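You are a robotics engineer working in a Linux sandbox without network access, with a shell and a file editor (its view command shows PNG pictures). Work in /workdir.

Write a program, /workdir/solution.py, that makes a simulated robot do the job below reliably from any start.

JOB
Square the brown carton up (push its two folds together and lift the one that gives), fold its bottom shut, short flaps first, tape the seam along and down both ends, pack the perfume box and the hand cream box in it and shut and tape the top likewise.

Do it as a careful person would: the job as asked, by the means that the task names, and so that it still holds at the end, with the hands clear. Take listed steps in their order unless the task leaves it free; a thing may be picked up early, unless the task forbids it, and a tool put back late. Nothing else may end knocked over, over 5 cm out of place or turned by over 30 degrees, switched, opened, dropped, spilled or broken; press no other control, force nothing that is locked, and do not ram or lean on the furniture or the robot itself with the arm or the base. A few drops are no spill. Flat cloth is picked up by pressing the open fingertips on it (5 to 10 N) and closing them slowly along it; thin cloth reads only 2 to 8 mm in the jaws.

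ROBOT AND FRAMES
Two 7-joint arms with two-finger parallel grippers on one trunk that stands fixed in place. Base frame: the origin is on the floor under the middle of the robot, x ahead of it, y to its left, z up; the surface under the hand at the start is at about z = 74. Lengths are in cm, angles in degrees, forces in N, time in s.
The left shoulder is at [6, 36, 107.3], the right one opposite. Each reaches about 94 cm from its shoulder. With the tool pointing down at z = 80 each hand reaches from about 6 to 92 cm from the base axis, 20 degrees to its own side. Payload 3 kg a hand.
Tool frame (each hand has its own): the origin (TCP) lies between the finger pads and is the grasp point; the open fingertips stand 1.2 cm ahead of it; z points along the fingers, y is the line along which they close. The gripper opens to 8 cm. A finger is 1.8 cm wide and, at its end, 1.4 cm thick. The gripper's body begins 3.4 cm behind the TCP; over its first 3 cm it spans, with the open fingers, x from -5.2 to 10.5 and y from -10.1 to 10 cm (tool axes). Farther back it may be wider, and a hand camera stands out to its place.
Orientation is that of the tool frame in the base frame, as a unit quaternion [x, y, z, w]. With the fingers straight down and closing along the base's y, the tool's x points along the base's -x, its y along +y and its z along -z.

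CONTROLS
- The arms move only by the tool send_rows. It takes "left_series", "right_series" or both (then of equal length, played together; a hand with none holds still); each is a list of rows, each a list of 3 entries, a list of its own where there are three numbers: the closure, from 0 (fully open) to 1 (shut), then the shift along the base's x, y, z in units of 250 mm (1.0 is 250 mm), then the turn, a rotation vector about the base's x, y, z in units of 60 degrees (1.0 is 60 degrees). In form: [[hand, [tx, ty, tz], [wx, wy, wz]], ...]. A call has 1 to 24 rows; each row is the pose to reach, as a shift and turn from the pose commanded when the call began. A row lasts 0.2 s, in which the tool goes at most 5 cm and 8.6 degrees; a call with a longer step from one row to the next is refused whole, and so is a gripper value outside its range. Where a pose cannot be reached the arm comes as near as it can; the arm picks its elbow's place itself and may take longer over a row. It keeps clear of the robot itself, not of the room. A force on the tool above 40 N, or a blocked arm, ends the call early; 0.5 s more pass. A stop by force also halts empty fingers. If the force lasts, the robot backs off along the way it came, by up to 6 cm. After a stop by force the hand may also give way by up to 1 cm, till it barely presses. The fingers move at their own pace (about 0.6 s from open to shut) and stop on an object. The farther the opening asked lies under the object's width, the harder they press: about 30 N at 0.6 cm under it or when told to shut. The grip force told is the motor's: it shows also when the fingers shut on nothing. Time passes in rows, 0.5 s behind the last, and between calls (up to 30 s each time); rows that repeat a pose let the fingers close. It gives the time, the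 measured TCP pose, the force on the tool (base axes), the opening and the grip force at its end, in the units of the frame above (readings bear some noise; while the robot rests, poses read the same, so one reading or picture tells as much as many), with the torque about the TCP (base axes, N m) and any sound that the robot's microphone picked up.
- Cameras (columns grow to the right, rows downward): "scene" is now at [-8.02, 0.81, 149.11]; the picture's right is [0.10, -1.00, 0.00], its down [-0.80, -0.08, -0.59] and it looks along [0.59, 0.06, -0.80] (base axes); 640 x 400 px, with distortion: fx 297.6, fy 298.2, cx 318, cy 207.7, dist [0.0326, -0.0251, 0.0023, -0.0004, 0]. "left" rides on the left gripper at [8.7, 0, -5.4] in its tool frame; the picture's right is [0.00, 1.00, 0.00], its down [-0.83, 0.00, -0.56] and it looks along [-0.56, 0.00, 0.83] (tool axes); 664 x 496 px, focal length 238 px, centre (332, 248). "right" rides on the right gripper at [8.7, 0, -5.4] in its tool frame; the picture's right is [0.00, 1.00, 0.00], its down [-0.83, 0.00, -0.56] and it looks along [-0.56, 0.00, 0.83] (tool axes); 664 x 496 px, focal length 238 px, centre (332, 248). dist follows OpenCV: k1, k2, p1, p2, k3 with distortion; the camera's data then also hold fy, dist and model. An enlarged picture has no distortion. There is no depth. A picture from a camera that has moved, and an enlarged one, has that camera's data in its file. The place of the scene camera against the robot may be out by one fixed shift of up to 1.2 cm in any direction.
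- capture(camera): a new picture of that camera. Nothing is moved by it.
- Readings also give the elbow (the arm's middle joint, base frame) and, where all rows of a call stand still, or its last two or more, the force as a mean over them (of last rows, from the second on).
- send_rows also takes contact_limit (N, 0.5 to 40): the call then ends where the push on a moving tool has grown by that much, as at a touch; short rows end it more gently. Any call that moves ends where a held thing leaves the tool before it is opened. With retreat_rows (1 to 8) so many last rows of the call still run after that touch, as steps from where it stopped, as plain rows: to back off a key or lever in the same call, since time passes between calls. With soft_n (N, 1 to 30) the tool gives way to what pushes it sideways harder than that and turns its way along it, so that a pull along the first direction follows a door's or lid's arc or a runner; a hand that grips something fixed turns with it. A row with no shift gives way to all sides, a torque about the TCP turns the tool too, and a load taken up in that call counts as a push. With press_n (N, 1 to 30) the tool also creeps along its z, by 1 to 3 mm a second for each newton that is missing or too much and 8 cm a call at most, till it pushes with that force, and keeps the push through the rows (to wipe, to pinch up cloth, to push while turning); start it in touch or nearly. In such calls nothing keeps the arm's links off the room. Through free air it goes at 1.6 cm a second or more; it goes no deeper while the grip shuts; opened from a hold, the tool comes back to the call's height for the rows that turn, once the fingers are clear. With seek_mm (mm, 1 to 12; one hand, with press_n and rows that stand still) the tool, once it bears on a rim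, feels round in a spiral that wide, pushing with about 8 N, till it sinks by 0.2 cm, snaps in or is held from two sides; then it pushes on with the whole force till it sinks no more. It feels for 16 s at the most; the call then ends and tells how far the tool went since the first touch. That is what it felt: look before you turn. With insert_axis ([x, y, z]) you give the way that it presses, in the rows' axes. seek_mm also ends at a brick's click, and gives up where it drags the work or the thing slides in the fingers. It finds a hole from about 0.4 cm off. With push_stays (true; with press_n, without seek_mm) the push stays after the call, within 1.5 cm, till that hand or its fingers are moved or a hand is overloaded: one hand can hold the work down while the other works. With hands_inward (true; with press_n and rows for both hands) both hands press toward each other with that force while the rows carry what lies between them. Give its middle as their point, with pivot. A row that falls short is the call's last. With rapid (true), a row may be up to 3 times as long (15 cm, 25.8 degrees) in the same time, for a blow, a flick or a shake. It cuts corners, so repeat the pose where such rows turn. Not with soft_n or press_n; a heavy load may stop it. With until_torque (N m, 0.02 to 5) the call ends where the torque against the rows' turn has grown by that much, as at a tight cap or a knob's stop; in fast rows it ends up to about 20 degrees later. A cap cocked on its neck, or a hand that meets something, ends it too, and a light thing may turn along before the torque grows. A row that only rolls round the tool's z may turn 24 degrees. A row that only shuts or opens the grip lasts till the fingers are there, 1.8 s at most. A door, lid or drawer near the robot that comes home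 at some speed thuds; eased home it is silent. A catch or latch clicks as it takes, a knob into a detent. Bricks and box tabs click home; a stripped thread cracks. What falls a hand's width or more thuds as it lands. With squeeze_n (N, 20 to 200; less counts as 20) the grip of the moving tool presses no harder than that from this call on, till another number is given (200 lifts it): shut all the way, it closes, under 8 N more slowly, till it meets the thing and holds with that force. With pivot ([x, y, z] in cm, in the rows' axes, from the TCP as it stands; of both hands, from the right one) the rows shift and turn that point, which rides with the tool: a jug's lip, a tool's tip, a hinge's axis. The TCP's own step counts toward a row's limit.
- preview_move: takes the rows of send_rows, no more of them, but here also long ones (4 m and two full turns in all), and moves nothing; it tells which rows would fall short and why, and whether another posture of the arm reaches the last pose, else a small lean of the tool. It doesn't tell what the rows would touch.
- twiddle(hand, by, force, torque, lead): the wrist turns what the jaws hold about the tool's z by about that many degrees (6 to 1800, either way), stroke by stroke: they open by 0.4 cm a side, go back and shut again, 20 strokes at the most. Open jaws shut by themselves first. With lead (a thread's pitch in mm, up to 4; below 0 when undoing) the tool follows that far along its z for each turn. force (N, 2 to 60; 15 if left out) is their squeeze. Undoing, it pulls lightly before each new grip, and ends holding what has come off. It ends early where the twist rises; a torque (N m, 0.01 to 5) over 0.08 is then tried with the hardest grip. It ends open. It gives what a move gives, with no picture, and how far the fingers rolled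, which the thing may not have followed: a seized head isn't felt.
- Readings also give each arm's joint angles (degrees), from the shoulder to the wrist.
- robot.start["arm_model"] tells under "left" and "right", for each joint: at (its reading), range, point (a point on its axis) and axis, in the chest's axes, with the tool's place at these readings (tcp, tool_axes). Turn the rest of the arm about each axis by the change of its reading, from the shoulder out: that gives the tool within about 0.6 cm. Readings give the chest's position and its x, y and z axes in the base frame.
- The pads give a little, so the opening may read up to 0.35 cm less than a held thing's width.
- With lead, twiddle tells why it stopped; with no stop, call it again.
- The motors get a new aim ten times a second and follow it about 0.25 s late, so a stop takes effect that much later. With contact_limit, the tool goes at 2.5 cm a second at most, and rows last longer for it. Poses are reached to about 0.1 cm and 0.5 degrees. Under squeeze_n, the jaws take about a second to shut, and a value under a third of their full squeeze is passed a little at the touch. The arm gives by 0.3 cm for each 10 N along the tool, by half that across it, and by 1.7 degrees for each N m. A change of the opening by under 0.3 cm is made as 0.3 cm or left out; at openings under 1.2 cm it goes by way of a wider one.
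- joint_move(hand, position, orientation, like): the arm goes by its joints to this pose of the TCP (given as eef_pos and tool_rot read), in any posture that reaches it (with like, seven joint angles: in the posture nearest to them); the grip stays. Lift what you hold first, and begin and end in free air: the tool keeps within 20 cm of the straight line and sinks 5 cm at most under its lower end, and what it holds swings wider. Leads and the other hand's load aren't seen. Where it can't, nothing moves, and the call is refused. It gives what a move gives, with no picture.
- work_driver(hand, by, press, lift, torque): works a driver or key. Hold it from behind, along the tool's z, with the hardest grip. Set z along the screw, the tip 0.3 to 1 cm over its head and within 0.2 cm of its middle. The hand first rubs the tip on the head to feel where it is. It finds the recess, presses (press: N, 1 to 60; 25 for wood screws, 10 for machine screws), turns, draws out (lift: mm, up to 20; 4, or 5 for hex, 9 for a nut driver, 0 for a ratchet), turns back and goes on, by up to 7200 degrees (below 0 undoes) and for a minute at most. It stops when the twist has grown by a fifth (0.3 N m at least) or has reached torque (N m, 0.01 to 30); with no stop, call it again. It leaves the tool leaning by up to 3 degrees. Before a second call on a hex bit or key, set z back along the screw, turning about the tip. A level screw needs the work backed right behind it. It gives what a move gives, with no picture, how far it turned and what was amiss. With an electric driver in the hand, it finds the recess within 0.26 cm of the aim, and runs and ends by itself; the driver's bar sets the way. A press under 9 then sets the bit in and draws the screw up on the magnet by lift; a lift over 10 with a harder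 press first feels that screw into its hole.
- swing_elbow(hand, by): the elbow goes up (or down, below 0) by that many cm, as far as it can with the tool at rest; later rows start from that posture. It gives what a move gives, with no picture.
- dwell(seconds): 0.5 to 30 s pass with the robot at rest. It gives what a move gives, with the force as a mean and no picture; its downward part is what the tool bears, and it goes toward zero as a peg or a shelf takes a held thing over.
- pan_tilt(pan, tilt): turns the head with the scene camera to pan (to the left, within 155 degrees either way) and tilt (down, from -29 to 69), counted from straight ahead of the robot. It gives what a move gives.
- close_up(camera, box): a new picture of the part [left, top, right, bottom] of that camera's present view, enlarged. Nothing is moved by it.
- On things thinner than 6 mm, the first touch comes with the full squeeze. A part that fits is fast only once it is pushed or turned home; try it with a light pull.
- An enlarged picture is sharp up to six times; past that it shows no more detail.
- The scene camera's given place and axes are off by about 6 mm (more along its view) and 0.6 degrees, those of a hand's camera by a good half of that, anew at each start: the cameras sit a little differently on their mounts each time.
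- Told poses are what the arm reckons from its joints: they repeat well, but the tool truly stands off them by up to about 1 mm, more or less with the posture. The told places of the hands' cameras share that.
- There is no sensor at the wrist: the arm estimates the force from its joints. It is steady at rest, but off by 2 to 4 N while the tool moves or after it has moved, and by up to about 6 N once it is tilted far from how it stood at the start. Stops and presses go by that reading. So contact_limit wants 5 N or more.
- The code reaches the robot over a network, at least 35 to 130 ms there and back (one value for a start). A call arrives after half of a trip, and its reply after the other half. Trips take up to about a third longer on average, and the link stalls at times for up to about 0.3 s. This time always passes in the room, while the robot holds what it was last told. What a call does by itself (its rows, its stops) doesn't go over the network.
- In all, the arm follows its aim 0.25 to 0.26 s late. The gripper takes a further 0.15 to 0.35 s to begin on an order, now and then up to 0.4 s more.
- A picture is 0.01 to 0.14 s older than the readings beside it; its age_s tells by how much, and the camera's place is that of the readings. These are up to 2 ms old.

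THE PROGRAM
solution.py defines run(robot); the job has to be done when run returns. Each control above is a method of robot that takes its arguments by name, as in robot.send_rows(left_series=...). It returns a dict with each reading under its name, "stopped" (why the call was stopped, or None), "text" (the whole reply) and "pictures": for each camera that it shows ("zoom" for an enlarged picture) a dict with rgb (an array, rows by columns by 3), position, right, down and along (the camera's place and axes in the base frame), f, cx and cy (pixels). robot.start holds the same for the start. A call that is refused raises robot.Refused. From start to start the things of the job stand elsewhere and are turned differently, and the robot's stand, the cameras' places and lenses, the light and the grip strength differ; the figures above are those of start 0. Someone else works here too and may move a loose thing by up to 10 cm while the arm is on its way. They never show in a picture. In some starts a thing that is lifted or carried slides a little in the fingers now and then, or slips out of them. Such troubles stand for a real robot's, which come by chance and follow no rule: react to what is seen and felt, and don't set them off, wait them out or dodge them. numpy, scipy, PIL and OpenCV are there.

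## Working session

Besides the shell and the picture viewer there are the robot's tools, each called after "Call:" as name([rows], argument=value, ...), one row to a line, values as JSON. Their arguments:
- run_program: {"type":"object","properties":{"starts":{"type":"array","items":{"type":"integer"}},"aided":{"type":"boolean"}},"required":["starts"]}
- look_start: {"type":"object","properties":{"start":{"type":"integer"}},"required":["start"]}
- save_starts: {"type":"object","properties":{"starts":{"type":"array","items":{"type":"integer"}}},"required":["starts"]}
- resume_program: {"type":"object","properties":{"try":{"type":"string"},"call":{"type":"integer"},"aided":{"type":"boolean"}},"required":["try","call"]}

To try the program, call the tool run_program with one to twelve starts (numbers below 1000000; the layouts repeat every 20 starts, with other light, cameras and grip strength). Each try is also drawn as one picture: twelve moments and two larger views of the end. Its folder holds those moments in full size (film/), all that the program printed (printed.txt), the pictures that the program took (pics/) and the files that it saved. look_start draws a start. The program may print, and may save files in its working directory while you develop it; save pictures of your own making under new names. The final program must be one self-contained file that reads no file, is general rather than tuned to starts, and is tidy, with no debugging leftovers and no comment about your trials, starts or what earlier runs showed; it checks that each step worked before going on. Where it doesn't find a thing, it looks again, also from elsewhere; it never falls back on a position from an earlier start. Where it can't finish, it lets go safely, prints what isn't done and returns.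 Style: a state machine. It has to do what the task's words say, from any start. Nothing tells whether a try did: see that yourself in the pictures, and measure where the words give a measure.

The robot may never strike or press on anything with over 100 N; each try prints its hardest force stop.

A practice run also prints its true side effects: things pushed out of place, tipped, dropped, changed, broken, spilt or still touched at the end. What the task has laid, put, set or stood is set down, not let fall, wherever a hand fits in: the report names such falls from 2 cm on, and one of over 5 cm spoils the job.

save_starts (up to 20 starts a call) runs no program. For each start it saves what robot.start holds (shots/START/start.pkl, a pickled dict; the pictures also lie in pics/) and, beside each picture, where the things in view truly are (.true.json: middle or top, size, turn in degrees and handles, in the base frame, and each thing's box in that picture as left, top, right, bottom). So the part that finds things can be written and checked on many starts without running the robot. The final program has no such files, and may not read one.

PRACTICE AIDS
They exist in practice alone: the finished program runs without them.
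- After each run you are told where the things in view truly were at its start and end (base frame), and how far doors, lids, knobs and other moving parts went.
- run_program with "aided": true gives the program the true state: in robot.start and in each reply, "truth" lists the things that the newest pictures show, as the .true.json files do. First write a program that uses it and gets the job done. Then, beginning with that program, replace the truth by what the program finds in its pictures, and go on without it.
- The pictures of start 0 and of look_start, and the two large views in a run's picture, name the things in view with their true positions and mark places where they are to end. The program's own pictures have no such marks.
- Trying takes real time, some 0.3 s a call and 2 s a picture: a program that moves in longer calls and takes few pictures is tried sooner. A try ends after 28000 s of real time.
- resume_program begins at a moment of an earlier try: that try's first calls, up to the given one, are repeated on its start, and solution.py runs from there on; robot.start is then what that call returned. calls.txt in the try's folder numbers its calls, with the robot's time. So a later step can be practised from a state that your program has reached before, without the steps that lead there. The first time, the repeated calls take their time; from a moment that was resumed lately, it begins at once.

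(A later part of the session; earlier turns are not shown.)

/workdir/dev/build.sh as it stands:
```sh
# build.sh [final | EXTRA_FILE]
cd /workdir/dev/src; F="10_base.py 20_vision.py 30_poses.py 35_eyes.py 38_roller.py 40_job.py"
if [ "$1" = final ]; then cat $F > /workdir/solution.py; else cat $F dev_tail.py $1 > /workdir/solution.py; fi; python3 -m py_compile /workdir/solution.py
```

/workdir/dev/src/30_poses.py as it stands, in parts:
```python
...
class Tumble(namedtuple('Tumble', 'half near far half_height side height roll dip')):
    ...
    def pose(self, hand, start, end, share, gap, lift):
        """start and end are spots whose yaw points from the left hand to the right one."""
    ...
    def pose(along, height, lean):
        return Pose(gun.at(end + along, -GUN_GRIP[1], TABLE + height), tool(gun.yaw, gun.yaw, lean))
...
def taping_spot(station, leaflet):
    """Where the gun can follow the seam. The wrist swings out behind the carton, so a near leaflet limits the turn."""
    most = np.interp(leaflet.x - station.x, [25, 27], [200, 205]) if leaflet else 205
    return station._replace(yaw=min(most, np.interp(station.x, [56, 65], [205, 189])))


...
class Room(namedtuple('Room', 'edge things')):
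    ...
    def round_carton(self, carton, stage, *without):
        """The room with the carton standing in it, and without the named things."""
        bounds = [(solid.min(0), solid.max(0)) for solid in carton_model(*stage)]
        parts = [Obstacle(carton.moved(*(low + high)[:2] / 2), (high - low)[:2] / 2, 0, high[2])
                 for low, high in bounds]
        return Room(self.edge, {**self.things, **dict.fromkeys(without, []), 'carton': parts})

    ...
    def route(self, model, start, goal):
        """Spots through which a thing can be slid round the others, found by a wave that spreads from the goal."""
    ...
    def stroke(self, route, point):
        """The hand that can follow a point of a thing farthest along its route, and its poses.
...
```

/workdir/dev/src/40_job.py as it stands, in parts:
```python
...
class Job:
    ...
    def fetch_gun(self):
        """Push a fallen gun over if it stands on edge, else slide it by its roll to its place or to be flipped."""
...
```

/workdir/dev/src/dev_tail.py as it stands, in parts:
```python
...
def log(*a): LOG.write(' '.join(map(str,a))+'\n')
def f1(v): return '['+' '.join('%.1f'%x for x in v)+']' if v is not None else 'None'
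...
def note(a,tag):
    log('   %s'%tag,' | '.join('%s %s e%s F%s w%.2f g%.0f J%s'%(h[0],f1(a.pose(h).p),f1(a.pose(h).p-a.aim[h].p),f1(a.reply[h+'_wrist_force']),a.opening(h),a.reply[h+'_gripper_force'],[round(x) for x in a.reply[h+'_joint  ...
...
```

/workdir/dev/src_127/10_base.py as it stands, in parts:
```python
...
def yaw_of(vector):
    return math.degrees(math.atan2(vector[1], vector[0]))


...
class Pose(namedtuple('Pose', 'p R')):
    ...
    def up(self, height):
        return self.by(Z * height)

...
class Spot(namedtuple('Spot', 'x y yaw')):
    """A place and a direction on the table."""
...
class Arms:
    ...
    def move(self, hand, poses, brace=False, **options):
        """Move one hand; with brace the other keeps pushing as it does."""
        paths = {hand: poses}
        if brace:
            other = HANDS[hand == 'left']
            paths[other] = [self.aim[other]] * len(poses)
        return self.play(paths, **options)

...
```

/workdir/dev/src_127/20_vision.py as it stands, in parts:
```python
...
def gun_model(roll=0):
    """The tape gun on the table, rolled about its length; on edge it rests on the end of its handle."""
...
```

Call:
run_program(starts=[435,438,423,439,425], aided=false)

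```text
start 435: the program ran to its end; ended at 866 s after 420 calls; force stops 2, the hardest at 55 N; side effects: none; picture: runs/132_start435/film.png
truly, at the start (base frame, cm): brown carton middle [49.0, 0.0, 74.2], turned 3.0 degrees; perfume box middle [65.0, 24.9, 76.4], turned 89.0 degrees; brown carton inside top [49.2, -4.2, 81.8], turned 3.0 degrees; hand cream box middle [53.0, 24.7, 76.2], turned 93.0 degrees; brown carton back bottom flap middle [64.4, -7.9, 75.1], turned to 0.0 degrees (shut 90.0, open 0.0); carton leaflet middle [85.7, -20.1, 87.3], turned -97.0 degrees; brown carton back wall middle [64.0, 0.7, 75.1], turned to 178.0 degrees (shut 90.0, open 0.0); brown carton front bottom flap middle [49.4, -8.6, 74.2], turned to 0.0 degrees (shut 90.0, open 0.0); brown carton left bottom flap middle [45.9, -8.4, 74.8], turned to 0.0 degrees (shut 90.0, open 0.0); brown carton back top flap middle [63.6, 9.4, 75.1], turned to 0.0 degrees (shut 90.0, open 0.0); wooden tray middle [59.0, 24.8, 74.6], turned -179.0 degrees; brown carton left wall middle [45.5, -0.1, 74.8], turned to 2.0 degrees (shut 90.0, open 0.0); brown carton front top flap middle [48.6, 8.7, 74.2], turned to 0.0 degrees (shut 90.0, open 0.0); brown carton left top flap middle [45.1, 8.1, 74.8], turned to 0.0 degrees (shut 90.0, open 0.0); red tape gun middle [44.9, -42.4, 76.9], turned -11.0 degrees
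truly, at the end (base frame, cm): brown carton middle [52.9, -2.9, 79.0], turned 21.0 degrees; red tape gun middle [44.8, -42.2, 76.9], turned -14.0 degrees; wooden tray middle [59.0, 24.8, 74.6], turned -179.0 degrees; brown carton left top flap middle [48.6, -13.0, 83.2], turned to 93.4 degrees (shut 90.0, open 0.0); brown carton back top flap middle [56.5, -13.9, 83.8], turned to 90.4 degrees (shut 90.0, open 0.0); brown carton front top flap middle [54.2, -6.5, 83.8], turned to 90.4 degrees (shut 90.0, open 0.0); brown carton back wall middle [57.9, -17.4, 79.0], turned to 87.9 degrees (shut 90.0, open 0.0); brown carton left wall middle [44.9, -14.2, 79.0], turned to 92.1 degrees (shut 90.0, open 0.0)
truly, parts that move: brown carton back bottom flap turns from 90 (shut) to 0 (open) degrees: 0 at the start, 0 to 90.4 on the way, 90 at the end; brown carton back wall turns from 90 (shut) to 0 (open) degrees: 178 at the start, 45 to 178 on the way, 87.9 at the end; brown carton front bottom flap turns from 90 (shut) to 0 (open) degrees: 0 at the start, 0 to 90.5 on the way, 90 at the end; brown carton left bottom flap turns from 90 (shut) to 0 (open) degrees: 0 at the start, 0 to 155.6 on the way, 90.2 at the end; brown carton back top flap turns from 90 (shut) to 0 (open) degrees: 0 at the start, -93.3 to 90.4 on the way, 90.4 at the end; brown carton left wall turns from 90 (shut) to 0 (open) degrees: 2 at the start, 2 to 135 on the way, 92.1 at the end; brown carton front top flap turns from 90 (shut) to 0 (open) degrees: 0 at the start, -93.8 to 90.4 on the way, 90.4 at the end; brown carton left top flap turns from 90 (shut) to 0 (open) degrees: 0 at the start, 0 to 156.1 on the way, 93.4 at the end
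take_gun: stopped in row 12 (right hand): the held thing left the tool; the commanded pose is now the measured one
return_gun: the tape gun met the table too soon
recover: stopped in row 14 (right hand): the held thing left the tool; the commanded pose is now the measured one
fetch_gun: stopped in row 2 (right hand): the force on the tool passed its limit at 55 N (the readings are from after the stop); the commanded pose is now the measured one
fetch_gun: stopped in row 2 (right hand): the force on the tool passed its limit at 40 N (the readings are from after the stop); the commanded pose is now the measured one
The carton is packed and taped.

start 438: the program ran to its end; ended at 802 s after 378 calls; force stops 0; side effects: none; picture: runs/132_start438/film.png
truly, at the start (base frame, cm): brown carton middle [44.1, -16.8, 74.2], turned -107.0 degrees; perfume box middle [52.4, 25.9, 76.4], turned -126.0 degrees; brown carton inside top [40.0, -15.6, 81.8], turned -107.0 degrees; hand cream box middle [62.4, 19.3, 76.2], turned -121.0 degrees; wooden tray middle [57.4, 22.6, 74.6], turned -34.0 degrees; brown carton back top flap middle [47.9, -33.7, 75.1], turned to 0.0 degrees (shut 90.0, open 0.0); brown carton back wall middle [39.6, -31.1, 75.1], turned to 178.0 degrees (shut 90.0, open 0.0); brown carton front top flap middle [52.3, -19.4, 74.2], turned to 0.0 degrees (shut 90.0, open 0.0); brown carton left top flap middle [53.0, -15.9, 74.8], turned to 0.0 degrees (shut 90.0, open 0.0); brown carton left wall middle [45.1, -13.5, 74.8], turned to 2.0 degrees (shut 90.0, open 0.0); brown carton back bottom flap middle [31.4, -28.6, 75.1], turned to 0.0 degrees (shut 90.0, open 0.0); brown carton front bottom flap middle [35.8, -14.3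, 74.2], turned to 0.0 degrees (shut 90.0, open 0.0); brown carton left bottom flap middle [37.2, -11.0, 74.8], turned to 0.0 degrees (shut 90.0, open 0.0); red tape gun middle [45.5, -54.7, 76.9], turned -17.0 degrees; carton leaflet middle [85.5, -28.8, 87.3], turned -88.0 degrees
truly, at the end (base frame, cm): brown carton middle [52.8, -5.8, 79.0], turned 21.0 degrees; red tape gun middle [46.0, -54.6, 76.9], turned -17.0 degrees; wooden tray middle [57.4, 22.6, 74.6], turned -34.0 degrees; brown carton left top flap middle [48.7, -15.5, 83.1], turned to 94.4 degrees (shut 90.0, open 0.0); brown carton back top flap middle [57.1, -16.5, 83.8], turned to 90.4 degrees (shut 90.0, open 0.0); brown carton left wall middle [45.2, -16.9, 79.0], turned to 88.9 degrees (shut 90.0, open 0.0); brown carton back wall middle [58.5, -20.1, 79.0], turned to 91.1 degrees (shut 90.0, open 0.0); brown carton front top flap middle [54.1, -9.4, 83.8], turned to 90.5 degrees (shut 90.0, open 0.0)
truly, parts that move: brown carton back top flap turns from 90 (shut) to 0 (open) degrees: 0 at the start, -94.7 to 90.5 on the way, 90.4 at the end; brown carton back wall turns from 90 (shut) to 0 (open) degrees: 178 at the start, 45.1 to 178 on the way, 91.1 at the end; brown carton front top flap turns from 90 (shut) to 0 (open) degrees: 0 at the start, -93.2 to 90.5 on the way, 90.5 at the end; brown carton left top flap turns from 90 (shut) to 0 (open) degrees: 0 at the start, 0 to 157.7 on the way, 94.4 at the end; brown carton left wall turns from 90 (shut) to 0 (open) degrees: 2 at the start, 2 to 134.9 on the way, 88.9 at the end; brown carton back bottom flap turns from 90 (shut) to 0 (open) degrees: 0 at the start, 0 to 90.6 on the way, 90 at the end; brown carton front bottom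 flap turns from 90 (shut) to 0 (open) degrees: 0 at the start, 0 to 90.5 on the way, 90 at the end; brown carton left bottom flap turns from 90 (shut) to 0 (open) degrees: 0 at the start, 0 to 155.6 on the way, 90.3 at the end
take_gun: stopped in row 18 (right hand): the held thing left the tool; the commanded pose is now the measured one
The carton is packed and taped.

start 423: the program ran to its end; ended at 711 s after 318 calls; force stops 0; side effects: none; picture: runs/132_start423/film.png
truly, at the start (base frame, cm): brown carton middle [45.5, -8.5, 74.2], turned -90.0 degrees; perfume box middle [49.5, 28.8, 76.4], turned -154.0 degrees; brown carton inside top [41.2, -8.5, 81.8], turned -90.0 degrees; hand cream box middle [55.3, 18.2, 76.2], turned -149.0 degrees; brown carton back top flap middle [54.1, -23.5, 75.1], turned to 0.0 degrees (shut 90.0, open 0.0); brown carton back wall middle [45.5, -23.5, 75.1], turned to 178.0 degrees (shut 90.0, open 0.0); brown carton front top flap middle [54.1, -8.5, 74.2], turned to 0.0 degrees (shut 90.0, open 0.0); brown carton left top flap middle [53.7, -5.0, 74.8], turned to 0.0 degrees (shut 90.0, open 0.0); brown carton left wall middle [45.5, -5.0, 74.8], turned to 2.0 degrees (shut 90.0, open 0.0); brown carton back bottom flap middle [36.8, -23.5, 75.1], turned to 0.0 degrees (shut 90.0, open 0.0); brown carton front bottom flap middle [36.8, -8.5, 74.2], turned to 0.0 degrees (shut 90.0, open 0.0); brown carton left bottom flap middle [37.2, -5.0, 74.8], turned to 0.0 degrees (shut 90.0, open 0.0); wooden tray middle [52.4, 23.5, 74.6], turned -61.0 degrees; red tape gun middle [47.6, -47.0, 76.9], turned 0.0 degrees; carton leaflet middle [85.5, -16.0, 87.3], turned -90.0 degrees
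truly, at the end (base frame, cm): brown carton middle [53.3, -5.6, 79.0], turned 22.0 degrees; red tape gun middle [47.7, -46.8, 76.9], turned -1.0 degrees; wooden tray middle [52.4, 23.5, 74.6], turned -62.0 degrees; brown carton left top flap middle [49.0, -15.7, 83.3], turned to 92.1 degrees (shut 90.0, open 0.0); brown carton back top flap middle [57.0, -16.5, 83.8], turned to 90.4 degrees (shut 90.0, open 0.0); brown carton left wall middle [45.4, -16.9, 79.0], turned to 92.2 degrees (shut 90.0, open 0.0); brown carton back wall middle [58.4, -20.1, 79.0], turned to 87.8 degrees (shut 90.0, open 0.0); brown carton front top flap middle [54.7, -9.1, 83.8], turned to 90.4 degrees (shut 90.0, open 0.0)
truly, parts that move: brown carton back top flap turns from 90 (shut) to 0 (open) degrees: 0 at the start, -94.1 to 90.4 on the way, 90.4 at the end; brown carton back wall turns from 90 (shut) to 0 (open) degrees: 178 at the start, 45.2 to 178 on the way, 87.8 at the end; brown carton front top flap turns from 90 (shut) to 0 (open) degrees: 0 at the start, -93.8 to 90.4 on the way, 90.4 at the end; brown carton left top flap turns from 90 (shut) to 0 (open) degrees: 0 at the start, 0 to 153.9 on the way, 92.1 at the end; brown carton left wall turns from 90 (shut) to 0 (open) degrees: 2 at the start, 2 to 134.8 on the way, 92.2 at the end; brown carton back bottom flap turns from 90 (shut) to 0 (open) degrees: 0 at the start, 0 to 90.4 on the way, 90 at the end; brown carton front bottom flap turns from 90 (shut) to 0 (open) degrees: 0 at the start, 0 to 90.4 on the way, 90 at the end; brown carton left bottom flap turns from 90 (shut) to 0 (open) degrees: 0 at the start, 0 to 155.7 on the way, 90.3 at the end
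The carton is packed and taped.

start 439: the program ran to its end; ended at 695 s after 321 calls; force stops 0; side effects: none; picture: runs/132_start439/film.png
truly, at the start (base frame, cm): brown carton middle [52.6, -14.4, 74.2], turned -71.0 degrees; perfume box middle [53.4, 26.1, 76.4], turned -136.0 degrees; brown carton inside top [48.6, -15.8, 81.8], turned -71.0 degrees; hand cream box middle [62.2, 17.9, 76.2], turned -131.0 degrees; wooden tray middle [57.8, 22.0, 74.6], turned -43.0 degrees; brown carton back top flap middle [65.7, -25.8, 75.1], turned to 0.0 degrees (shut 90.0, open 0.0); brown carton back wall middle [57.5, -28.6, 75.1], turned to 178.0 degrees (shut 90.0, open 0.0); brown carton back bottom flap middle [49.4, -31.4, 75.1], turned to 0.0 degrees (shut 90.0, open 0.0); brown carton front top flap middle [60.8, -11.6, 74.2], turned to 0.0 degrees (shut 90.0, open 0.0); brown carton left top flap middle [59.3, -8.4, 74.8], turned to 0.0 degrees (shut 90.0, open 0.0); carton leaflet middle [90.4, -28.8, 87.3], turned -109.0 degrees; brown carton left wall middle [51.5, -11.1, 74.8], turned to 2.0 degrees (shut 90.0, open 0.0); brown carton front bottom flap middle [44.5, -17.3, 74.2], turned to 0.0 degrees (shut 90.0, open 0.0); brown carton left bottom flap middle [43.7, -13.8, 74.8], turned to 0.0 degrees (shut 90.0, open 0.0); red tape gun middle [50.8, -52.8, 76.9], turned -13.0 degrees
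truly, at the end (base frame, cm): brown carton middle [52.3, -4.0, 79.0], turned 22.0 degrees; red tape gun middle [51.0, -53.1, 76.9], turned -13.0 degrees; wooden tray middle [57.8, 22.0, 74.6], turned -43.0 degrees; brown carton left top flap middle [48.3, -13.9, 83.0], turned to 96.1 degrees (shut 90.0, open 0.0); brown carton back top flap middle [56.6, -14.7, 83.8], turned to 90.5 degrees (shut 90.0, open 0.0); brown carton left wall middle [44.8, -15.3, 79.0], turned to 89.6 degrees (shut 90.0, open 0.0); brown carton back wall middle [58.1, -18.3, 79.0], turned to 90.4 degrees (shut 90.0, open 0.0); brown carton front top flap middle [53.7, -7.6, 83.8], turned to 90.5 degrees (shut 90.0, open 0.0)
truly, parts that move: brown carton back top flap turns from 90 (shut) to 0 (open) degrees: 0 at the start, -94.1 to 90.6 on the way, 90.5 at the end; brown carton back wall turns from 90 (shut) to 0 (open) degrees: 178 at the start, 45.7 to 178 on the way, 90.4 at the end; brown carton back bottom flap turns from 90 (shut) to 0 (open) degrees: 0 at the start, 0 to 90.7 on the way, 90.1 at the end; brown carton front top flap turns from 90 (shut) to 0 (open) degrees: 0 at the start, -94.1 to 90.7 on the way, 90.5 at the end; brown carton left top flap turns from 90 (shut) to 0 (open) degrees: 0 at the start, 0 to 160.3 on the way, 96.1 at the end; brown carton left wall turns from 90 (shut) to 0 (open) degrees: 2 at the start, 2 to 134.3 on the way, 89.6 at the end; brown carton front bottom flap turns from 90 (shut) to 0 (open) degrees: 0 at the start, 0 to 90.6 on the way, 90.1 at the end; brown carton left bottom flap turns from 90 (shut) to 0 (open) degrees: 0 at the start, 0 to 156.6 on the way, 90.9 at the end
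The carton is packed and taped.

start 425: the program ran to its end; ended at 714 s after 322 calls; force stops 0; side effects: none; picture: runs/132_start425/film.png
truly, at the start (base frame, cm): brown carton middle [53.6, -10.5, 74.2], turned -55.0 degrees; perfume box middle [47.8, 19.4, 76.4], turned -108.0 degrees; brown carton inside top [50.1, -13.0, 81.8], turned -55.0 degrees; hand cream box middle [59.4, 16.3, 76.2], turned -103.0 degrees; wooden tray middle [53.6, 17.8, 74.6], turned -15.0 degrees; brown carton back bottom flap middle [55.1, -27.8, 75.1], turned to 0.0 degrees (shut 90.0, open 0.0); brown carton front bottom flap middle [46.5, -15.5, 74.2], turned to 0.0 degrees (shut 90.0, open 0.0); brown carton left top flap middle [58.3, -2.9, 74.8], turned to 0.0 degrees (shut 90.0, open 0.0); brown carton back wall middle [62.2, -22.8, 75.1], turned to 178.0 degrees (shut 90.0, open 0.0); brown carton left bottom flap middle [44.8, -12.4, 74.8], turned to 0.0 degrees (shut 90.0, open 0.0); brown carton front top flap middle [60.7, -5.6, 74.2], turned to 0.0 degrees (shut 90.0, open 0.0); brown carton left wall middle [51.6, -7.7, 74.8], turned to 2.0 degrees (shut 90.0, open 0.0); brown carton back top flap middle [69.3, -17.9, 75.1], turned to 0.0 degrees (shut 90.0, open 0.0); red tape gun middle [49.8, -49.7, 76.9], turned -18.0 degrees
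truly, at the end (base frame, cm): brown carton middle [52.9, -3.1, 79.0], turned 26.0 degrees; red tape gun middle [50.0, -49.7, 76.9], turned -17.0 degrees; wooden tray middle [53.6, 17.8, 74.6], turned -15.0 degrees; brown carton left top flap middle [49.3, -13.4, 83.2], turned to 93.8 degrees (shut 90.0, open 0.0); brown carton back top flap middle [57.3, -13.7, 83.8], turned to 90.4 degrees (shut 90.0, open 0.0); brown carton left wall middle [45.8, -14.9, 79.0], turned to 92.1 degrees (shut 90.0, open 0.0); brown carton front top flap middle [54.5, -6.5, 83.8], turned to 90.4 degrees (shut 90.0, open 0.0); brown carton back wall middle [59.0, -17.2, 79.0], turned to 87.9 degrees (shut 90.0, open 0.0)
truly, parts that move: brown carton back bottom flap turns from 90 (shut) to 0 (open) degrees: 0 at the start, 0 to 90.4 on the way, 90 at the end; brown carton front bottom flap turns from 90 (shut) to 0 (open) degrees: 0 at the start, 0 to 90.4 on the way, 90 at the end; brown carton left top flap turns from 90 (shut) to 0 (open) degrees: 0 at the start, 0 to 156.5 on the way, 93.8 at the end; brown carton back wall turns from 90 (shut) to 0 (open) degrees: 178 at the start, 45.2 to 178 on the way, 87.9 at the end; brown carton left bottom flap turns from 90 (shut) to 0 (open) degrees: 0 at the start, 0 to 155.2 on the way, 90 at the end; brown carton front top flap turns from 90 (shut) to 0 (open) degrees: 0 at the start, -93.8 to 90.4 on the way, 90.4 at the end; brown carton left wall turns from 90 (shut) to 0 (open) degrees: 2 at the start, 2 to 134.8 on the way, 92.1 at the end; brown carton back top flap turns from 90 (shut) to 0 (open) degrees: 0 at the start, -93.3 to 90.4 on the way, 90.4 at the end
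The carton is packed and taped.
```

```bash
cd /workdir && r=$(ls runs | tail -1 | cut -c1-3); bash dev/sum.sh $r; for d in runs/${r}_*; do grep -h "^    survey" $d/log.txt | cut -c11-52; done
```

```text
132_start423 ppQUslcgTrceboPkPkslcgTrc. grip ['34'] shares 0.00 1.00 1.00 1.00 0.19 0.21 0.00 1.00 1.00 1.00 maxerr  elbow 42
132_start425 ppQUslcgTrceboPkPkslcgTrc. grip ['40'] shares 0.00 1.00 1.00 1.00 0.20 0.20 0.00 1.00 1.00 1.00 maxerr  elbow 45
132_start435 pppQUslcg!FFcgTrceboPkPkslcgTr!!F!F!FFc. grip ['45'] shares 0.00 0.00 1.00 1.00 1.00 0.18 0.20 0.00 1.00 1.00 1.00 maxerr  elbow 53
        #107 send_rows [] stopped in row 12 (right hand): the held thing left the tool; the commanded pose is now the measured one
        #355 send_rows [] stopped in row 14 (right hand): the held thing left the tool; the commanded pose is now the measured one
        #372 send_rows [] stopped in row 2 (right hand): the force on the tool passed its limit at 55 N (the readings are from after the stop); the commanded pose is now the m
        #389 send_rows [] stopped in row 2 (right hand): the force on the tool passed its limit at 40 N (the readings are from after the stop); the commanded pose is now the m
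132_start438 ppQUslcg!FFFFcgTrceboPkPkslcgTrc. grip ['26'] shares 0.00 0.00 1.00 1.00 1.00 0.21 0.22 0.00 1.00 1.00 1.00 maxerr  elbow 41
        #96 send_rows [] stopped in row 18 (right hand): the held thing left the tool; the commanded pose is now the measured one
        POSTURE #113 fetch_gun l J[-8,-35,21,148,12,55,5] E[-5,31,138] r J[-17,-13,1,171,-23,30,-45] E[7,-36,140] False
        POSTURE #123 fetch_gun l J[-8,-35,22,148,12,55,5] E[-5,31,138] r J[-14,-31,2,172,-13,45,-52] E[-3,-34,139] False
        POSTURE #124 fetch_gun l J[-8,-35,22,148,12,55,5] E[-5,31,138] r J[-22,-6,5,172,-30,21,-39] E[11,-37,140] False
        POSTURE #125 fetch_gun l J[-8,-35,22,148,12,55,5] E[-5,31,138] r J[-25,-1,5,171,-39,18,-32] E[13,-39,139] False
132_start439 ppQUslcgTrceboPkPkslcgTrc. grip ['40'] shares 0.00 1.00 1.00 1.00 0.19 0.22 0.00 1.00 1.00 1.00 maxerr  elbow 43
 edge 24.5 leaflet [76.0 -16.5 -0.0] goods
 edge 30.5 leaflet [82.7 -20.2 19.0] goods
 edge 23.6 leaflet [76.3 -17.5 -8.7] goods
 edge 23.6 leaflet [78.5 -29.2 3.6] goods 
 edge 30.1 leaflet [80.8 -27.0 -19.4] good
```

```bash
cd /workdir && awk '/STATE #3[0-9][0-9].*(return_gun)/{f=1} f' runs/132_start435/log.txt | grep -v "^left_\|^right_\|^time" | cut -c1-250 | head -60; grep -n "def gun_raising" -A22 solution.py; grep -n "def fetch_gun" -A46 solution.py; grep -n "def recover" -A32 solution.py
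```

```text
STATE #347 t=728 return_gun elbows 31 -45
    gun_slide 1.75 (0.0s)
   FORCE #349 return_gun l 19 [2.3 3.7 18.7] r 11 [1.3 -0.2 10.6]
   FORCE #350 return_gun l 19 [2.3 3.6 18.2] r 4 [1.3 -2.9 -2.9]
   TROUBLE l [61.0 -8.0 85.1] e[0.0 0.0 0.0] F[2.3 3.6 18.2] w7.98 g0 J[11,49,34,88,-32,53,51] | r [40.6 -43.7 99.3] e[0.0 0.0 0.0] F[1.3 -2.9 -2.9] w2.20 g45 J[-42,8,1,138,50,103,28]
STATE #350 t=731 recover elbows 26 -44
    gun_slide 6.00 (0.0s)
   #355 send_rows [] stopped in row 14 (right hand): the held thing left the tool; the commanded pose is now the measured one
   TROUBLE l [53.2 12.8 96.1] e[0.0 0.0 0.0] F[1.4 -1.3 -0.9] w7.98 g0 J[-20,7,47,130,-7,45,27] | r [39.1 -48.5 90.6] e[0.0 0.0 0.0] F[1.4 -0.1 -1.3] w0.00 g35 J[-33,-10,6,157,28,46,42]
STATE #355 t=746 recover elbows 34 -49
STATE #359 t=754 inspect elbows 33 -35
    jury {'upright/92/50': 96.4, 'upright/92/90': 100.0}
    carton ('upright', 92, 90) [55.3 -9.9 201.2] planned [55.1 -10.0 200.0]   (1.3s)
STATE #365 t=756 fetch_gun elbows 31 -32
    gun 0 [37.2 -54.8 272.2] TRUE None (5.8s)
    route 6: 37,-55,272 45,-46,320 45,-43,350 (0.7s)
    stroke right 6 cam -130..-53 lean -0 (0.7s)
   #372 send_rows [] stopped in row 2 (right hand): the force on the tool passed its limit at 55 N (the readings are from after the stop); the commanded pose is now the measured one
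   TROUBLE l [45.0 26.0 110.0] e[0.0 0.0 0.0] F[1.3 0.4 -0.8] w7.98 g0 J[-8,-35,22,148,12,56,4] | r [38.2 -58.5 80.6] e[0.0 0.0 0.0] F[-1.5 1.8 0.0] w4.83 g0 J[-17,11,-15,156,12,13,-93]
STATE #372 t=777 recover elbows 31 -42
STATE #376 t=783 inspect elbows 32 -41
    carton ('upright', 92, 90) [55.3 -9.9 201.5] planned [55.3 -9.9 200.0]   (0.4s)
STATE #382 t=786 fetch_gun elbows 32 -32
    gun 0 [37.3 -54.9 272.5] TRUE None (6.1s)
    route 6: 37,-55,272 45,-46,320 45,-43,350 (0.7s)
    stroke right 6 cam -130..-53 lean -0 (0.8s)
   #389 send_rows [] stopped in row 2 (right hand): the force on the tool passed its limit at 40 N (the readings are from after the stop); the commanded pose is now the measured one
   TROUBLE l [45.0 26.0 110.0] e[0.0 0.0 0.0] F[0.9 -0.4 -2.2] w7.98 g0 J[-8,-35,21,148,12,56,5] | r [38.2 -58.4 80.6] e[0.0 0.0 0.0] F[-1.1 3.9 1.5] w4.83 g0 J[-15,11,-16,156,13,14,-94]
STATE #389 t=806 recover elbows 32 -42
STATE #393 t=812 inspect elbows 32 -41
    carton ('upright', 92, 90) [55.2 -9.9 201.0] planned [55.3 -9.9 200.0]   (0.4s)
STATE #399 t=814 fetch_gun elbows 32 -32
    gun 0 [37.3 -54.9 272.5] TRUE None (6.3s)
    route 6: 37,-55,272 45,-46,320 45,-43,350 (0.8s)
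    stroke right 6 cam -130..-53 lean -0 (0.8s)
STATE #406 t=839 inspect elbows 32 -42
    carton ('upright', 92, 90) [55.3 -9.9 201.8] planned [55.2 -9.9 200.0]   (0.4s)
STATE #412 t=845 fetch_gun elbows 32 -35
    gun 0 [44.8 -42.6 346.2] TRUE None (6.3s)
STATE #415 t=845 check_tape elbows 0 0
    share 1.00 (0.0s)
    share 1.00 (0.0s)
    share 1.00 (0.0s)
STATE #420 t=866 report elbows 32 -32
668:def gun_raising(gun):
669-    """Poses that tip the gun up over its nose, so that the grip never bears it level, and turn the hand about."""
670-    poses = []
671-    for share in np.linspace(0, 1, 21):
672-        rise, run, _ = heading(90 - 80 * share)
673-        height = (GUN_NOSE - GUN_GRIP[0]) * rise + GUN_HEIGHT / 2 * run + 0.3 + 3 * share ** 3
674-        yaw = np.interp(share, [0, 0.7], [wrap(gun.yaw), -90])
675-        poses.append(tipped_gun_pose(gun.at(*GUN_GRIP[:2], TABLE + height), yaw, 80 * share))
676-    return poses
677-
678-
679-def gun_lowering(gun, slide):
680-    """Poses that stand a gun which has slid in the fingers on its nose, and lower it round that."""
681-    length, poses = GUN_NOSE - GUN_GRIP[0] + slide, []
682-    for angle in np.linspace(82, 0, 21):
683-        run, rise, _ = heading(angle)
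684-        place = gun.at(GUN_NOSE - length * run, GUN_GRIP[1], TABLE + length * rise + GUN_HEIGHT / 2 * run)
685-        poses.append(tipped_gun_pose(place, gun.yaw, 0.7 * angle))
686-    return poses
687-
688-
689-def gun_flipping(gun):
690-    """Poses that hang a face-down gun from its handle's end, swing it past the vertical and lay it down face up."""
1576:    def fetch_gun(self):
1577-        """Push a fallen gun over if it stands on edge, else slide it by its roll to its place or to be flipped."""
1578-        roll, gun, _ = self.eyes.gun(self.solids)
1579-        model, room = gun_model(roll), self.room.round_carton(self.carton, self.stage, 'gun')
1580-        point = np.append(model[0].mean(0)[:2], model[0][:, 2].max())
1581-        goal = self.layby if roll else self.gun_home
1582-        self.gun_away = True
1583-        if roll % 180:
1584-            goals = [gun.moved(0, 9 * side) for side in (np.sign(roll), -np.sign(roll))]
1585-            goal = max(goals, key=lambda goal: min(room.clearance(np.vstack(placed(model, goal))), 1))
1586-            self.slide(*room.stroke([gun.toward(goal, k / 3) for k in range(4)], point), 1.0)
1587-        elif not gun.near(goal, 3.5, 20):
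1588-            self.slide(*room.stroke(room.route(model, gun, goal), point), 0.4)
1589-        elif roll:
1590-            return self.flip_gun(gun)
1591-        else:
1592-            self.gun_away = False
1593-            return self.decide()
1594-        return self.inspect
1595-
1596-    def flip_gun(self, gun):
1597-        arms, (grip, *way) = self.arms, gun_flipping(gun)
1598-        arms.closure['right'] = 0.2
1599-        arms.move('right', [grip.up(28), grip.up(9)])
1600-        arms.ease('right', [grip])
1601-        self.grip_handle(20)
1602-        with suppress(Trouble):
1603-            arms.move('right', way, step=1.5, hold=1)
1604-        return self.put_down
1605-
1606-    def slide(self, hand, poses, closure):
1607-        """Press the fingertips on a thing and lead it through these poses."""
1608-        arms = self.arms
1609-        arms.closure[hand] = closure
1610-        arms.move(hand, [poses[0].at_height(106), poses[0].up(12)])
1611-        arms.ease(hand, [poses[0].up(2)])
1612-        arms.move(hand, [arms.aim[hand]], hold=14, press_n=7)
1613-        sunk = poses[0].p[2] - arms.aim[hand].p[2]
1614-        if sunk > 2:
1615-            raise Trouble('the %s fingers found nothing to press on' % hand)
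1616-        arms.move(hand, [pose.up(-sunk) for pose in poses], step=1.2, hold=1, press_n=7)
1617-
1618-    # ---- packing
1619-
1620-    def open_top(self):
1621-        """Turn the carton to the left arm and bend its long flaps outward to make room for the hand."""
1622-        self.swivel_by_flaps(self.station)
1723:    def recover(self):
1724-        self.let_go()
1725-        return self.inspect if self.room else self.survey
1726-
1727-    def put_down(self):
1728-        """Set down right under the hand what could not be brought back."""
1729-        for hand in filter(self.arms.holds, HANDS):
1730-            with suppress(Trouble):
1731-                self.arms.touch(hand, -Z, 40, step=0.2)
1732-            self.arms.grip(hand, 0.2)
1733-        return self.recover
1734-
1735-    def give_up(self):
1736-        for attempt in (self.let_go, self.put_down, self.arms.park):
1737-            with suppress(Trouble):
1738-                attempt()
1739-        return self.report
1740-
1741-    def report(self):
1742-        missing = [part for part in self.PARTS if part not in self.done] + ['put the tape gun back'] * self.gun_away
1743-        print('Not done: ' + ', '.join(missing) if missing else 'The carton is packed and taped.')
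1744-
1745-
1746-def run(robot):
1747-    Job(robot).run()
1748-
1749-
1750-import pickle, traceback, time, os
1751-LOG=open('log.txt','w',buffering=1)
1752-def log(*a): LOG.write(' '.join(map(str,a))+'\n')
1753-def f1(v): return '['+' '.join('%.1f'%x for x in v)+']' if v is not None else 'None'
1754-def true_carton(T,stance):
1755-    P=lambda n:T.get('brown carton'+n)
```

```bash
cd /workdir; cat dev/jab_lab.py; cat dev/exp2.sh; grep -n "def stroke" -A28 solution.py; grep -n "def sliding_pose" -A5 solution.py; grep -n "def in_reach" -A6 solution.py; grep -n "def ease" -A5 solution.py; sed -n 366,375p runs/132_start435/calls.txt; ls runs/132_start435/*.st | tail -8
```

```text
def prepare(job,state):
    a=job.arms; far=Roller.FAR
    globals()['GUN_HOLD']=tool(180,0,TILT)
    job.take_gun(); r=job.roller
    r.go_behind(); job.press_flaps(7.5,12,7); r.check_grip(); log('VAR slide',r.slide)
    def pose(i,h,ang,twist,side):
        p=r.pose(far+i,h,ang); c=r.carton.at(far,0,0); T=turn(Z,twist)
        return Pose(c+T@(p.p-c)+side*r.carton.across,T@p.R)
    for i0,i1,ang,twist,side in eval(VARS):
        a.move('right',[pose(-1.2,-7,ang,twist,side)],step=1,hold=2); free=r.lag(); out=''; ds=[]
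        for i,h in np.linspace([i0,-7],[i1,-1.5],12):
            a.move('right',[pose(i,h,ang,twist,side)],step=.4,hold=1)
            t=' '.join(l for l in a.reply['text'].split('\n') if 'heard' in l)
            out+='R' if 'rip' in t else '.'; ds.append(free-r.lag())
        log('VAR i %.1f-%.1f a %d twist %d side %.1f  %s  d %.2f %.2f %.2f w %.2f'%(i0,i1,ang,twist,side,out,np.mean(ds[:4]),np.mean(ds[4:8]),np.mean(ds[8:]),a.opening('right')))
        a.move('right',[pose(-1.2,-1.5,ang,twist,side),pose(-2,1.5,ang,twist,side)],step=1)
    raise SystemExit
cd /workdir/dev/src; cat 10_base.py 20_vision.py 30_poses.py 35_eyes.py ../tape_lab.py $1 > /workdir/solution.py; python3 -m py_compile /workdir/solution.py
869:    def stroke(self, route, point):
870-        """The hand that can follow a point of a thing farthest along its route, and its poses.
871-
872-        Where the point is out of reach, the fingers press a little before or behind it.
873-        """
874-        def follow(hand, swivel, lean, nearer):
875-            poses, gaps, camera = [], [], Leg.MIDDLE_YAW[hand] + swivel - route[0].yaw
876-            for spot in route:
877-                pose = sliding_pose(spot, point - heading(-route[0].yaw) * nearer, camera, lean)
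878-                gap = self.clearance(np.vstack([points_of([pose]), forearm_points(hand, pose)]))
879-                if (abs(swivel + spot.yaw - route[0].yaw) > 120 or not in_reach(hand, pose)
880-                        or pose.p[1] * SIDE[hand] > 14 or gap < 0.5):
881-                    break
882-                poses.append(pose)
883-                gaps.append(min(gap, 3))
884-            strain = abs(lean) / 15 + abs(swivel) / 300 + 2 * abs(nearer)
885-            return len(poses) + (np.mean(gaps or 0) - strain) / 5, hand, poses
886-        ways = itertools.product(HANDS, range(-120, 121, 15), (0, 12, -12, 20, -20, 28, -28), (0, 2.2, -2.2))
887-        _, hand, poses = max((follow(*way) for way in ways), key=lambda stroke: stroke[0])
888-        if len(poses) < 2:
889-            raise Trouble('neither hand has room there')
890-        return hand, poses
891-
892-
893-# ---------------------------------------------------------------- looking
894-
895-Sight = namedtuple('Sight', 'kind spot views')
896-
897-
654:def sliding_pose(spot, point, camera, lean):
655-    """Fingertips on a point of a thing; the point and the camera's yaw are given in the thing's frame."""
656-    R = tool(spot.yaw + camera, spot.yaw + camera, lean)
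657-    return Pose(spot.at(*point[:2], TABLE + point[2] + PAD * abs(R[2, 0])) - R[:, 2] * TIP, R)
658-
659-
136:def in_reach(hand, pose):
137-    """Whether the elbow's range lets the wrist be that far from the shoulder."""
138-    arm = pose.p - WRIST * pose.R[:, 2] - SHOULDER[hand]
139-    along = arm @ pose.R[:, 2]
140-    return 22 < math.hypot(along, math.sqrt(arm @ arm - along ** 2) - 8.8) < 70
141-
142-
275:    def ease(self, hand, poses):
276-        """Go slowly through poses near things, where nothing should be met."""
277-        if self.move(hand, poses, step=0.5, hold=1, contact_limit=12):
278-            raise Trouble('the %s hand met something on its way' % hand)
279-
280-    def park(self, *hands):
366 757.7 s close_up
367 757.8 s capture
368 757.8 s capture
369 767.8 s send_rows
370 772.5 s send_rows
371 776.1 s send_rows
372 777.0 s send_rows
373 778.3 s send_rows
374 780.2 s send_rows
375 781.1 s joint_move
runs/132_start435/S61_check_walls.st
runs/132_start435/S61_stand_up.st
runs/132_start435/S74_fold_short_flaps.st
runs/132_start435/S79_inspect.st
runs/132_start435/S85_check_short_flaps.st
runs/132_start435/S85_fold_long_flaps.st
runs/132_start435/S93_inspect.st
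runs/132_start435/S99_take_gun.st
```

```bash
cd /workdir && cat > dev/stroke_lab.py <<'E'
RESUME='/workdir/runs/132_start435/S365_fetch_gun.st'
def prepare(job,state):
    a=job.arms; old=a.send
    def send(rows,options):
        try: return old(rows,options)
        finally:
            log('  SEND',len(rows.get('right',[])),options); note(a,'')
            log('      ',' / '.join(l for l in a.reply['text'].split('\n') if not re.match(r'(left|right)_|time|chest|head',l))[:400])
    a.send=send
    job.fetch_gun(); raise SystemExit
E
cat dev/lg.sh | head -5; grep -n "RESUME" dev/*_lab.py | head -3; sed -i 's#^RESUME=.*#RESUME=None#' /dev/null; bash dev/build.sh /workdir/dev/stroke_lab.py
```

```text
#!/bin/bash
# lg.sh RUN START [grep -E pattern] ; default: everything but roller lines
f=/workdir/runs/$1_start$2/log.txt
if [ -n "$3" ]; then grep -E "$3" $f | cut -c1-${4:-220}; else grep -v "^    roll" $f | cut -c1-220; fi
dev/stroke_lab.py:1:RESUME='/workdir/runs/132_start435/S365_fetch_gun.st'sed: couldn't edit /dev/null: not a regular file
```

Call:
resume_program(try="132_start435", call=365)

```text
start 435: the program ran to its end; ended at 780 s after 7 calls; force stops 0; side effects: parcel gun is still touched; picture: runs/133_start435/film.png
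truly, at the start (base frame, cm): brown carton middle [49.0, 0.0, 74.2], turned 3.0 degrees; perfume box middle [65.0, 24.9, 76.4], turned 89.0 degrees; brown carton inside top [49.2, -4.2, 81.8], turned 3.0 degrees; hand cream box middle [53.0, 24.7, 76.2], turned 93.0 degrees; brown carton back bottom flap middle [64.4, -7.9, 75.1], turned to 0.0 degrees (shut 90.0, open 0.0); carton leaflet middle [85.7, -20.1, 87.3], turned -97.0 degrees; brown carton back wall middle [64.0, 0.7, 75.1], turned to 178.0 degrees (shut 90.0, open 0.0); brown carton front bottom flap middle [49.4, -8.6, 74.2], turned to 0.0 degrees (shut 90.0, open 0.0); brown carton left bottom flap middle [45.9, -8.4, 74.8], turned to 0.0 degrees (shut 90.0, open 0.0); brown carton back top flap middle [63.6, 9.4, 75.1], turned to 0.0 degrees (shut 90.0, open 0.0); wooden tray middle [59.0, 24.8, 74.6], turned -179.0 degrees; brown carton left wall middle [45.5, -0.1, 74.8], turned to 2.0 degrees (shut 90.0, open 0.0); brown carton front top flap middle [48.6, 8.7, 74.2], turned to 0.0 degrees (shut 90.0, open 0.0); brown carton left top flap middle [45.1, 8.1, 74.8], turned to 0.0 degrees (shut 90.0, open 0.0); red tape gun middle [44.9, -42.4, 76.9], turned -11.0 degrees
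truly, at the end (base frame, cm): brown carton middle [52.9, -2.9, 79.0], turned 21.0 degrees; red tape gun middle [44.9, -42.2, 76.9], turned -16.0 degrees; brown carton back wall middle [57.9, -17.4, 79.0], turned to 87.9 degrees (shut 90.0, open 0.0); brown carton left wall middle [44.9, -14.2, 79.0], turned to 92.1 degrees (shut 90.0, open 0.0); brown carton left top flap middle [48.6, -13.0, 83.2], turned to 93.4 degrees (shut 90.0, open 0.0); brown carton back top flap middle [56.5, -13.9, 83.8], turned to 90.4 degrees (shut 90.0, open 0.0); brown carton back bottom flap middle [56.5, -13.9, 74.2], turned to 90.0 degrees (shut 90.0, open 0.0); brown carton front top flap middle [54.2, -6.5, 83.8], turned to 90.4 degrees (shut 90.0, open 0.0); brown carton right top flap middle [62.2, -7.4, 83.3], turned to 92.4 degrees (shut 90.0, open 0.0); wooden tray middle [59.0, 24.8, 74.6], turned -179.0 degrees; brown carton right wall middle [65.8, -6.2, 79.0], turned to 92.1 degrees (shut 90.0, open 0.0); carton leaflet middle [85.7, -20.1, 87.3], turned -97.0 degrees
truly, parts that move: brown carton back bottom flap turns from 90 (shut) to 0 (open) degrees: 0 at the start, 0 to 90.4 on the way, 90 at the end; brown carton back wall turns from 90 (shut) to 0 (open) degrees: 178 at the start, 45 to 178 on the way, 87.9 at the end; brown carton front bottom flap turns from 90 (shut) to 0 (open) degrees: 0 at the start, 0 to 90.5 on the way, 90 at the end; brown carton left bottom flap turns from 90 (shut) to 0 (open) degrees: 0 at the start, 0 to 155.6 on the way, 90.2 at the end; brown carton back top flap turns from 90 (shut) to 0 (open) degrees: 0 at the start, -93.3 to 90.4 on the way, 90.4 at the end; brown carton left wall turns from 90 (shut) to 0 (open) degrees: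 2 at the start, 2 to 135 on the way, 92.1 at the end; brown carton front top flap turns from 90 (shut) to 0 (open) degrees: 0 at the start, -93.8 to 90.4 on the way, 90.4 at the end; brown carton left top flap turns from 90 (shut) to 0 (open) degrees: 0 at the start, 0 to 156.1 on the way, 93.4 at the end
```

```bash
cd /workdir && d=$(ls -d runs/* | tail -1); echo $d; sed 's/l \[45.0 26.0 110.0\][^|]*|//' $d/log.txt | cut -c1-330
```

```text
runs/133_start435
    gun 0 [37.3 -54.8 273.0] TRUE None (5.7s)
    route 6: 37,-55,273 45,-46,320 45,-43,350 (0.8s)
    stroke right 6 cam -130..-53 lean -0 (0.7s)
  SEND 11 {}
     r [38.2 -58.4 92.5] e[-0.0 -0.1 0.1] F[-0.8 0.7 2.0] w4.83 g0 J[-16,-12,-20,157,-7,35,-80]
       right joints allow a turn about the tool's z of: [210.0, -170.0]
  SEND 21 {'contact_limit': 12}
     r [38.3 -58.4 82.4] e[0.0 -0.1 -0.0] F[-1.3 3.9 0.2] w4.83 g0 J[-15,7,-18,157,8,16,-91]
       right joints allow a turn about the tool's z of: [250.0, -130.0]
  SEND 15 {'press_n': 7}
     r [38.3 -58.4 80.6] e[0.0 0.0 0.0] F[-1.7 2.5 5.9] w4.87 g0 J[-16,11,-16,156,13,13,-94]
       right joints allow a turn about the tool's z of: [250.0, -170.0]
  SEND 23 {'press_n': 7}
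     r [48.3 -42.5 80.6] e[0.0 0.0 0.0] F[-1.1 2.0 7.9] w4.83 g0 J[-13,14,4,150,-4,16,-133]
       right joints allow a turn about the tool's z of: [300.0, -120.0]
```

```bash
cd /workdir && cat > dev/stroke_lab.py <<'E'
RESUME='/workdir/runs/132_start435/S365_fetch_gun.st'
def prepare(job,state):
    a=job.arms; a.closure['right']=0.4
    model,room=gun_model(0),job.room.round_carton(job.carton,job.stage,'gun')
    point=np.append(model[0].mean(0)[:2],model[0][:,2].max())
    def show(tag):
        r=a.reply; log(tag,f1(a.pose('right').p),'F',f1(r['right_wrist_force']),'J',[round(v) for v in r['right_joint angles']],'t',r['time'],' / '.join(l for l in r['text'].split('\n') if not re.match(r'(left|right)_|time|chest|head|right joints',l))[:150])
    show('start'); log('yaw',yaw_of(a.pose('right').R[:,0]))
    hand,poses=room.stroke(room.route(model,Spot(37.2,-54.8,272.2),job.gun_home),point)
    for p in poses: log(f1(p.p),round(yaw_of(p.R[:,0])))
    for k in range(4):
        sunk=poses[0].p[2]-a.aim[hand].p[2]
        try: a.move(hand,[p.up(-sunk) for p in poses],step=1.2,hold=1,press_n=7); show('fwd'); a.move(hand,[p.up(-sunk) for p in poses[::-1]],step=1.2,hold=1,press_n=7); show('back')
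        except Trouble as t: show('STOP'); a.move(hand,[poses[0].up(2)],step=.5); a.move(hand,[a.aim[hand]],hold=14,press_n=7); show('again')
    raise SystemExit
E
bash dev/build.sh /workdir/dev/stroke_lab.py
```

```text
(no output)
```

Call:
resume_program(try="132_start435", call=371)

```text
start 435: the program ran to its end; ended at 818 s after 8 calls; force stops 0; side effects: parcel gun is still touched; picture: runs/134_start435/film.png
truly, at the start (base frame, cm): brown carton middle [49.0, 0.0, 74.2], turned 3.0 degrees; perfume box middle [65.0, 24.9, 76.4], turned 89.0 degrees; brown carton inside top [49.2, -4.2, 81.8], turned 3.0 degrees; hand cream box middle [53.0, 24.7, 76.2], turned 93.0 degrees; brown carton back bottom flap middle [64.4, -7.9, 75.1], turned to 0.0 degrees (shut 90.0, open 0.0); carton leaflet middle [85.7, -20.1, 87.3], turned -97.0 degrees; brown carton back wall middle [64.0, 0.7, 75.1], turned to 178.0 degrees (shut 90.0, open 0.0); brown carton front bottom flap middle [49.4, -8.6, 74.2], turned to 0.0 degrees (shut 90.0, open 0.0); brown carton left bottom flap middle [45.9, -8.4, 74.8], turned to 0.0 degrees (shut 90.0, open 0.0); brown carton back top flap middle [63.6, 9.4, 75.1], turned to 0.0 degrees (shut 90.0, open 0.0); wooden tray middle [59.0, 24.8, 74.6], turned -179.0 degrees; brown carton left wall middle [45.5, -0.1, 74.8], turned to 2.0 degrees (shut 90.0, open 0.0); brown carton front top flap middle [48.6, 8.7, 74.2], turned to 0.0 degrees (shut 90.0, open 0.0); brown carton left top flap middle [45.1, 8.1, 74.8], turned to 0.0 degrees (shut 90.0, open 0.0); red tape gun middle [44.9, -42.4, 76.9], turned -11.0 degrees
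truly, at the end (base frame, cm): brown carton middle [52.9, -2.9, 79.0], turned 21.0 degrees; red tape gun middle [37.5, -54.8, 76.9], turned -75.0 degrees; wooden tray middle [59.0, 24.8, 74.6], turned -179.0 degrees; brown carton front top flap middle [54.2, -6.5, 83.8], turned to 90.4 degrees (shut 90.0, open 0.0); brown carton left wall middle [44.9, -14.2, 79.0], turned to 92.1 degrees (shut 90.0, open 0.0)
truly, parts that move: brown carton back bottom flap turns from 90 (shut) to 0 (open) degrees: 0 at the start, 0 to 0 on the way, 0 at the end; brown carton back wall turns from 90 (shut) to 0 (open) degrees: 178 at the start, 87.9 to 178 on the way, 87.9 at the end; brown carton front bottom flap turns from 90 (shut) to 0 (open) degrees: 0 at the start, 0 to 0 on the way, 0 at the end; brown carton left bottom flap turns from 90 (shut) to 0 (open) degrees: 0 at the start, 0 to 0 on the way, 0 at the end; brown carton back top flap turns from 90 (shut) to 0 (open) degrees: 0 at the start, 0 to 90.4 on the way, 90.4 at the end; brown carton left wall turns from 90 (shut) to 0 (open) degrees: 2 at the start, 2 to 92.1 on the way, 92.1 at the end; brown carton front top flap turns from 90 (shut) to 0 (open) degrees: 0 at the start, 0 to 90.4 on the way, 90.4 at the end; brown carton left top flap turns from 90 (shut) to 0 (open) degrees: 0 at the start, 0 to 93.4 on the way, 93.4 at the end
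```

```bash
cd /workdir && d=$(ls -d runs/* | tail -1); echo $d; cut -c1-260 $d/log.txt
```

```text
runs/134_start435
start [38.2 -58.5 80.6] F [-1.5 2.0 5.9] J [-17, 11, -15, 156, 12, 13, -93] t 776.1 
yaw -130.30554494883438
    route 6: 37,-55,272 45,-46,320 45,-43,350 (0.6s)
    stroke right 6 cam -130..-52 lean -0 (0.6s)
[38.1 -58.4 80.4] -130
[43.6 -54.8 80.4] -112
[47.3 -51.2 80.4] -97
[47.9 -47.4 80.4] -82
[48.2 -43.5 80.4] -67
[48.3 -42.5 80.4] -52
fwd [48.4 -42.5 80.6] F [-0.8 0.5 6.8] J [-14, 14, 5, 150, -4, 16, -133] t 782.4 
back [38.1 -58.3 80.6] F [0.5 5.7 6.3] J [-20, 11, -12, 157, 10, 13, -93] t 787.5 
fwd [48.2 -42.6 80.6] F [-2.3 -1.4 8.7] J [-17, 14, 7, 150, -6, 16, -132] t 792.7 
back [38.2 -58.3 80.6] F [1.3 4.2 9.3] J [-22, 11, -10, 157, 8, 13, -91] t 797.8 
fwd [48.3 -42.5 80.6] F [-2.6 0.9 5.3] J [-19, 14, 9, 150, -8, 16, -131] t 803.0 
back [38.1 -58.4 80.6] F [0.7 3.5 7.4] J [-25, 10, -9, 157, 7, 13, -90] t 808.1 
fwd [48.2 -42.5 80.6] F [-2.3 -0.2 7.2] J [-21, 14, 10, 150, -9, 16, -129] t 813.2 
back [38.2 -58.4 80.6] F [1.0 2.7 6.8] J [-27, 10, -7, 157, 6, 13, -89] t 818.4 
```

```bash
cd /workdir
bash dev/build.sh
```

```text
(no output)
```

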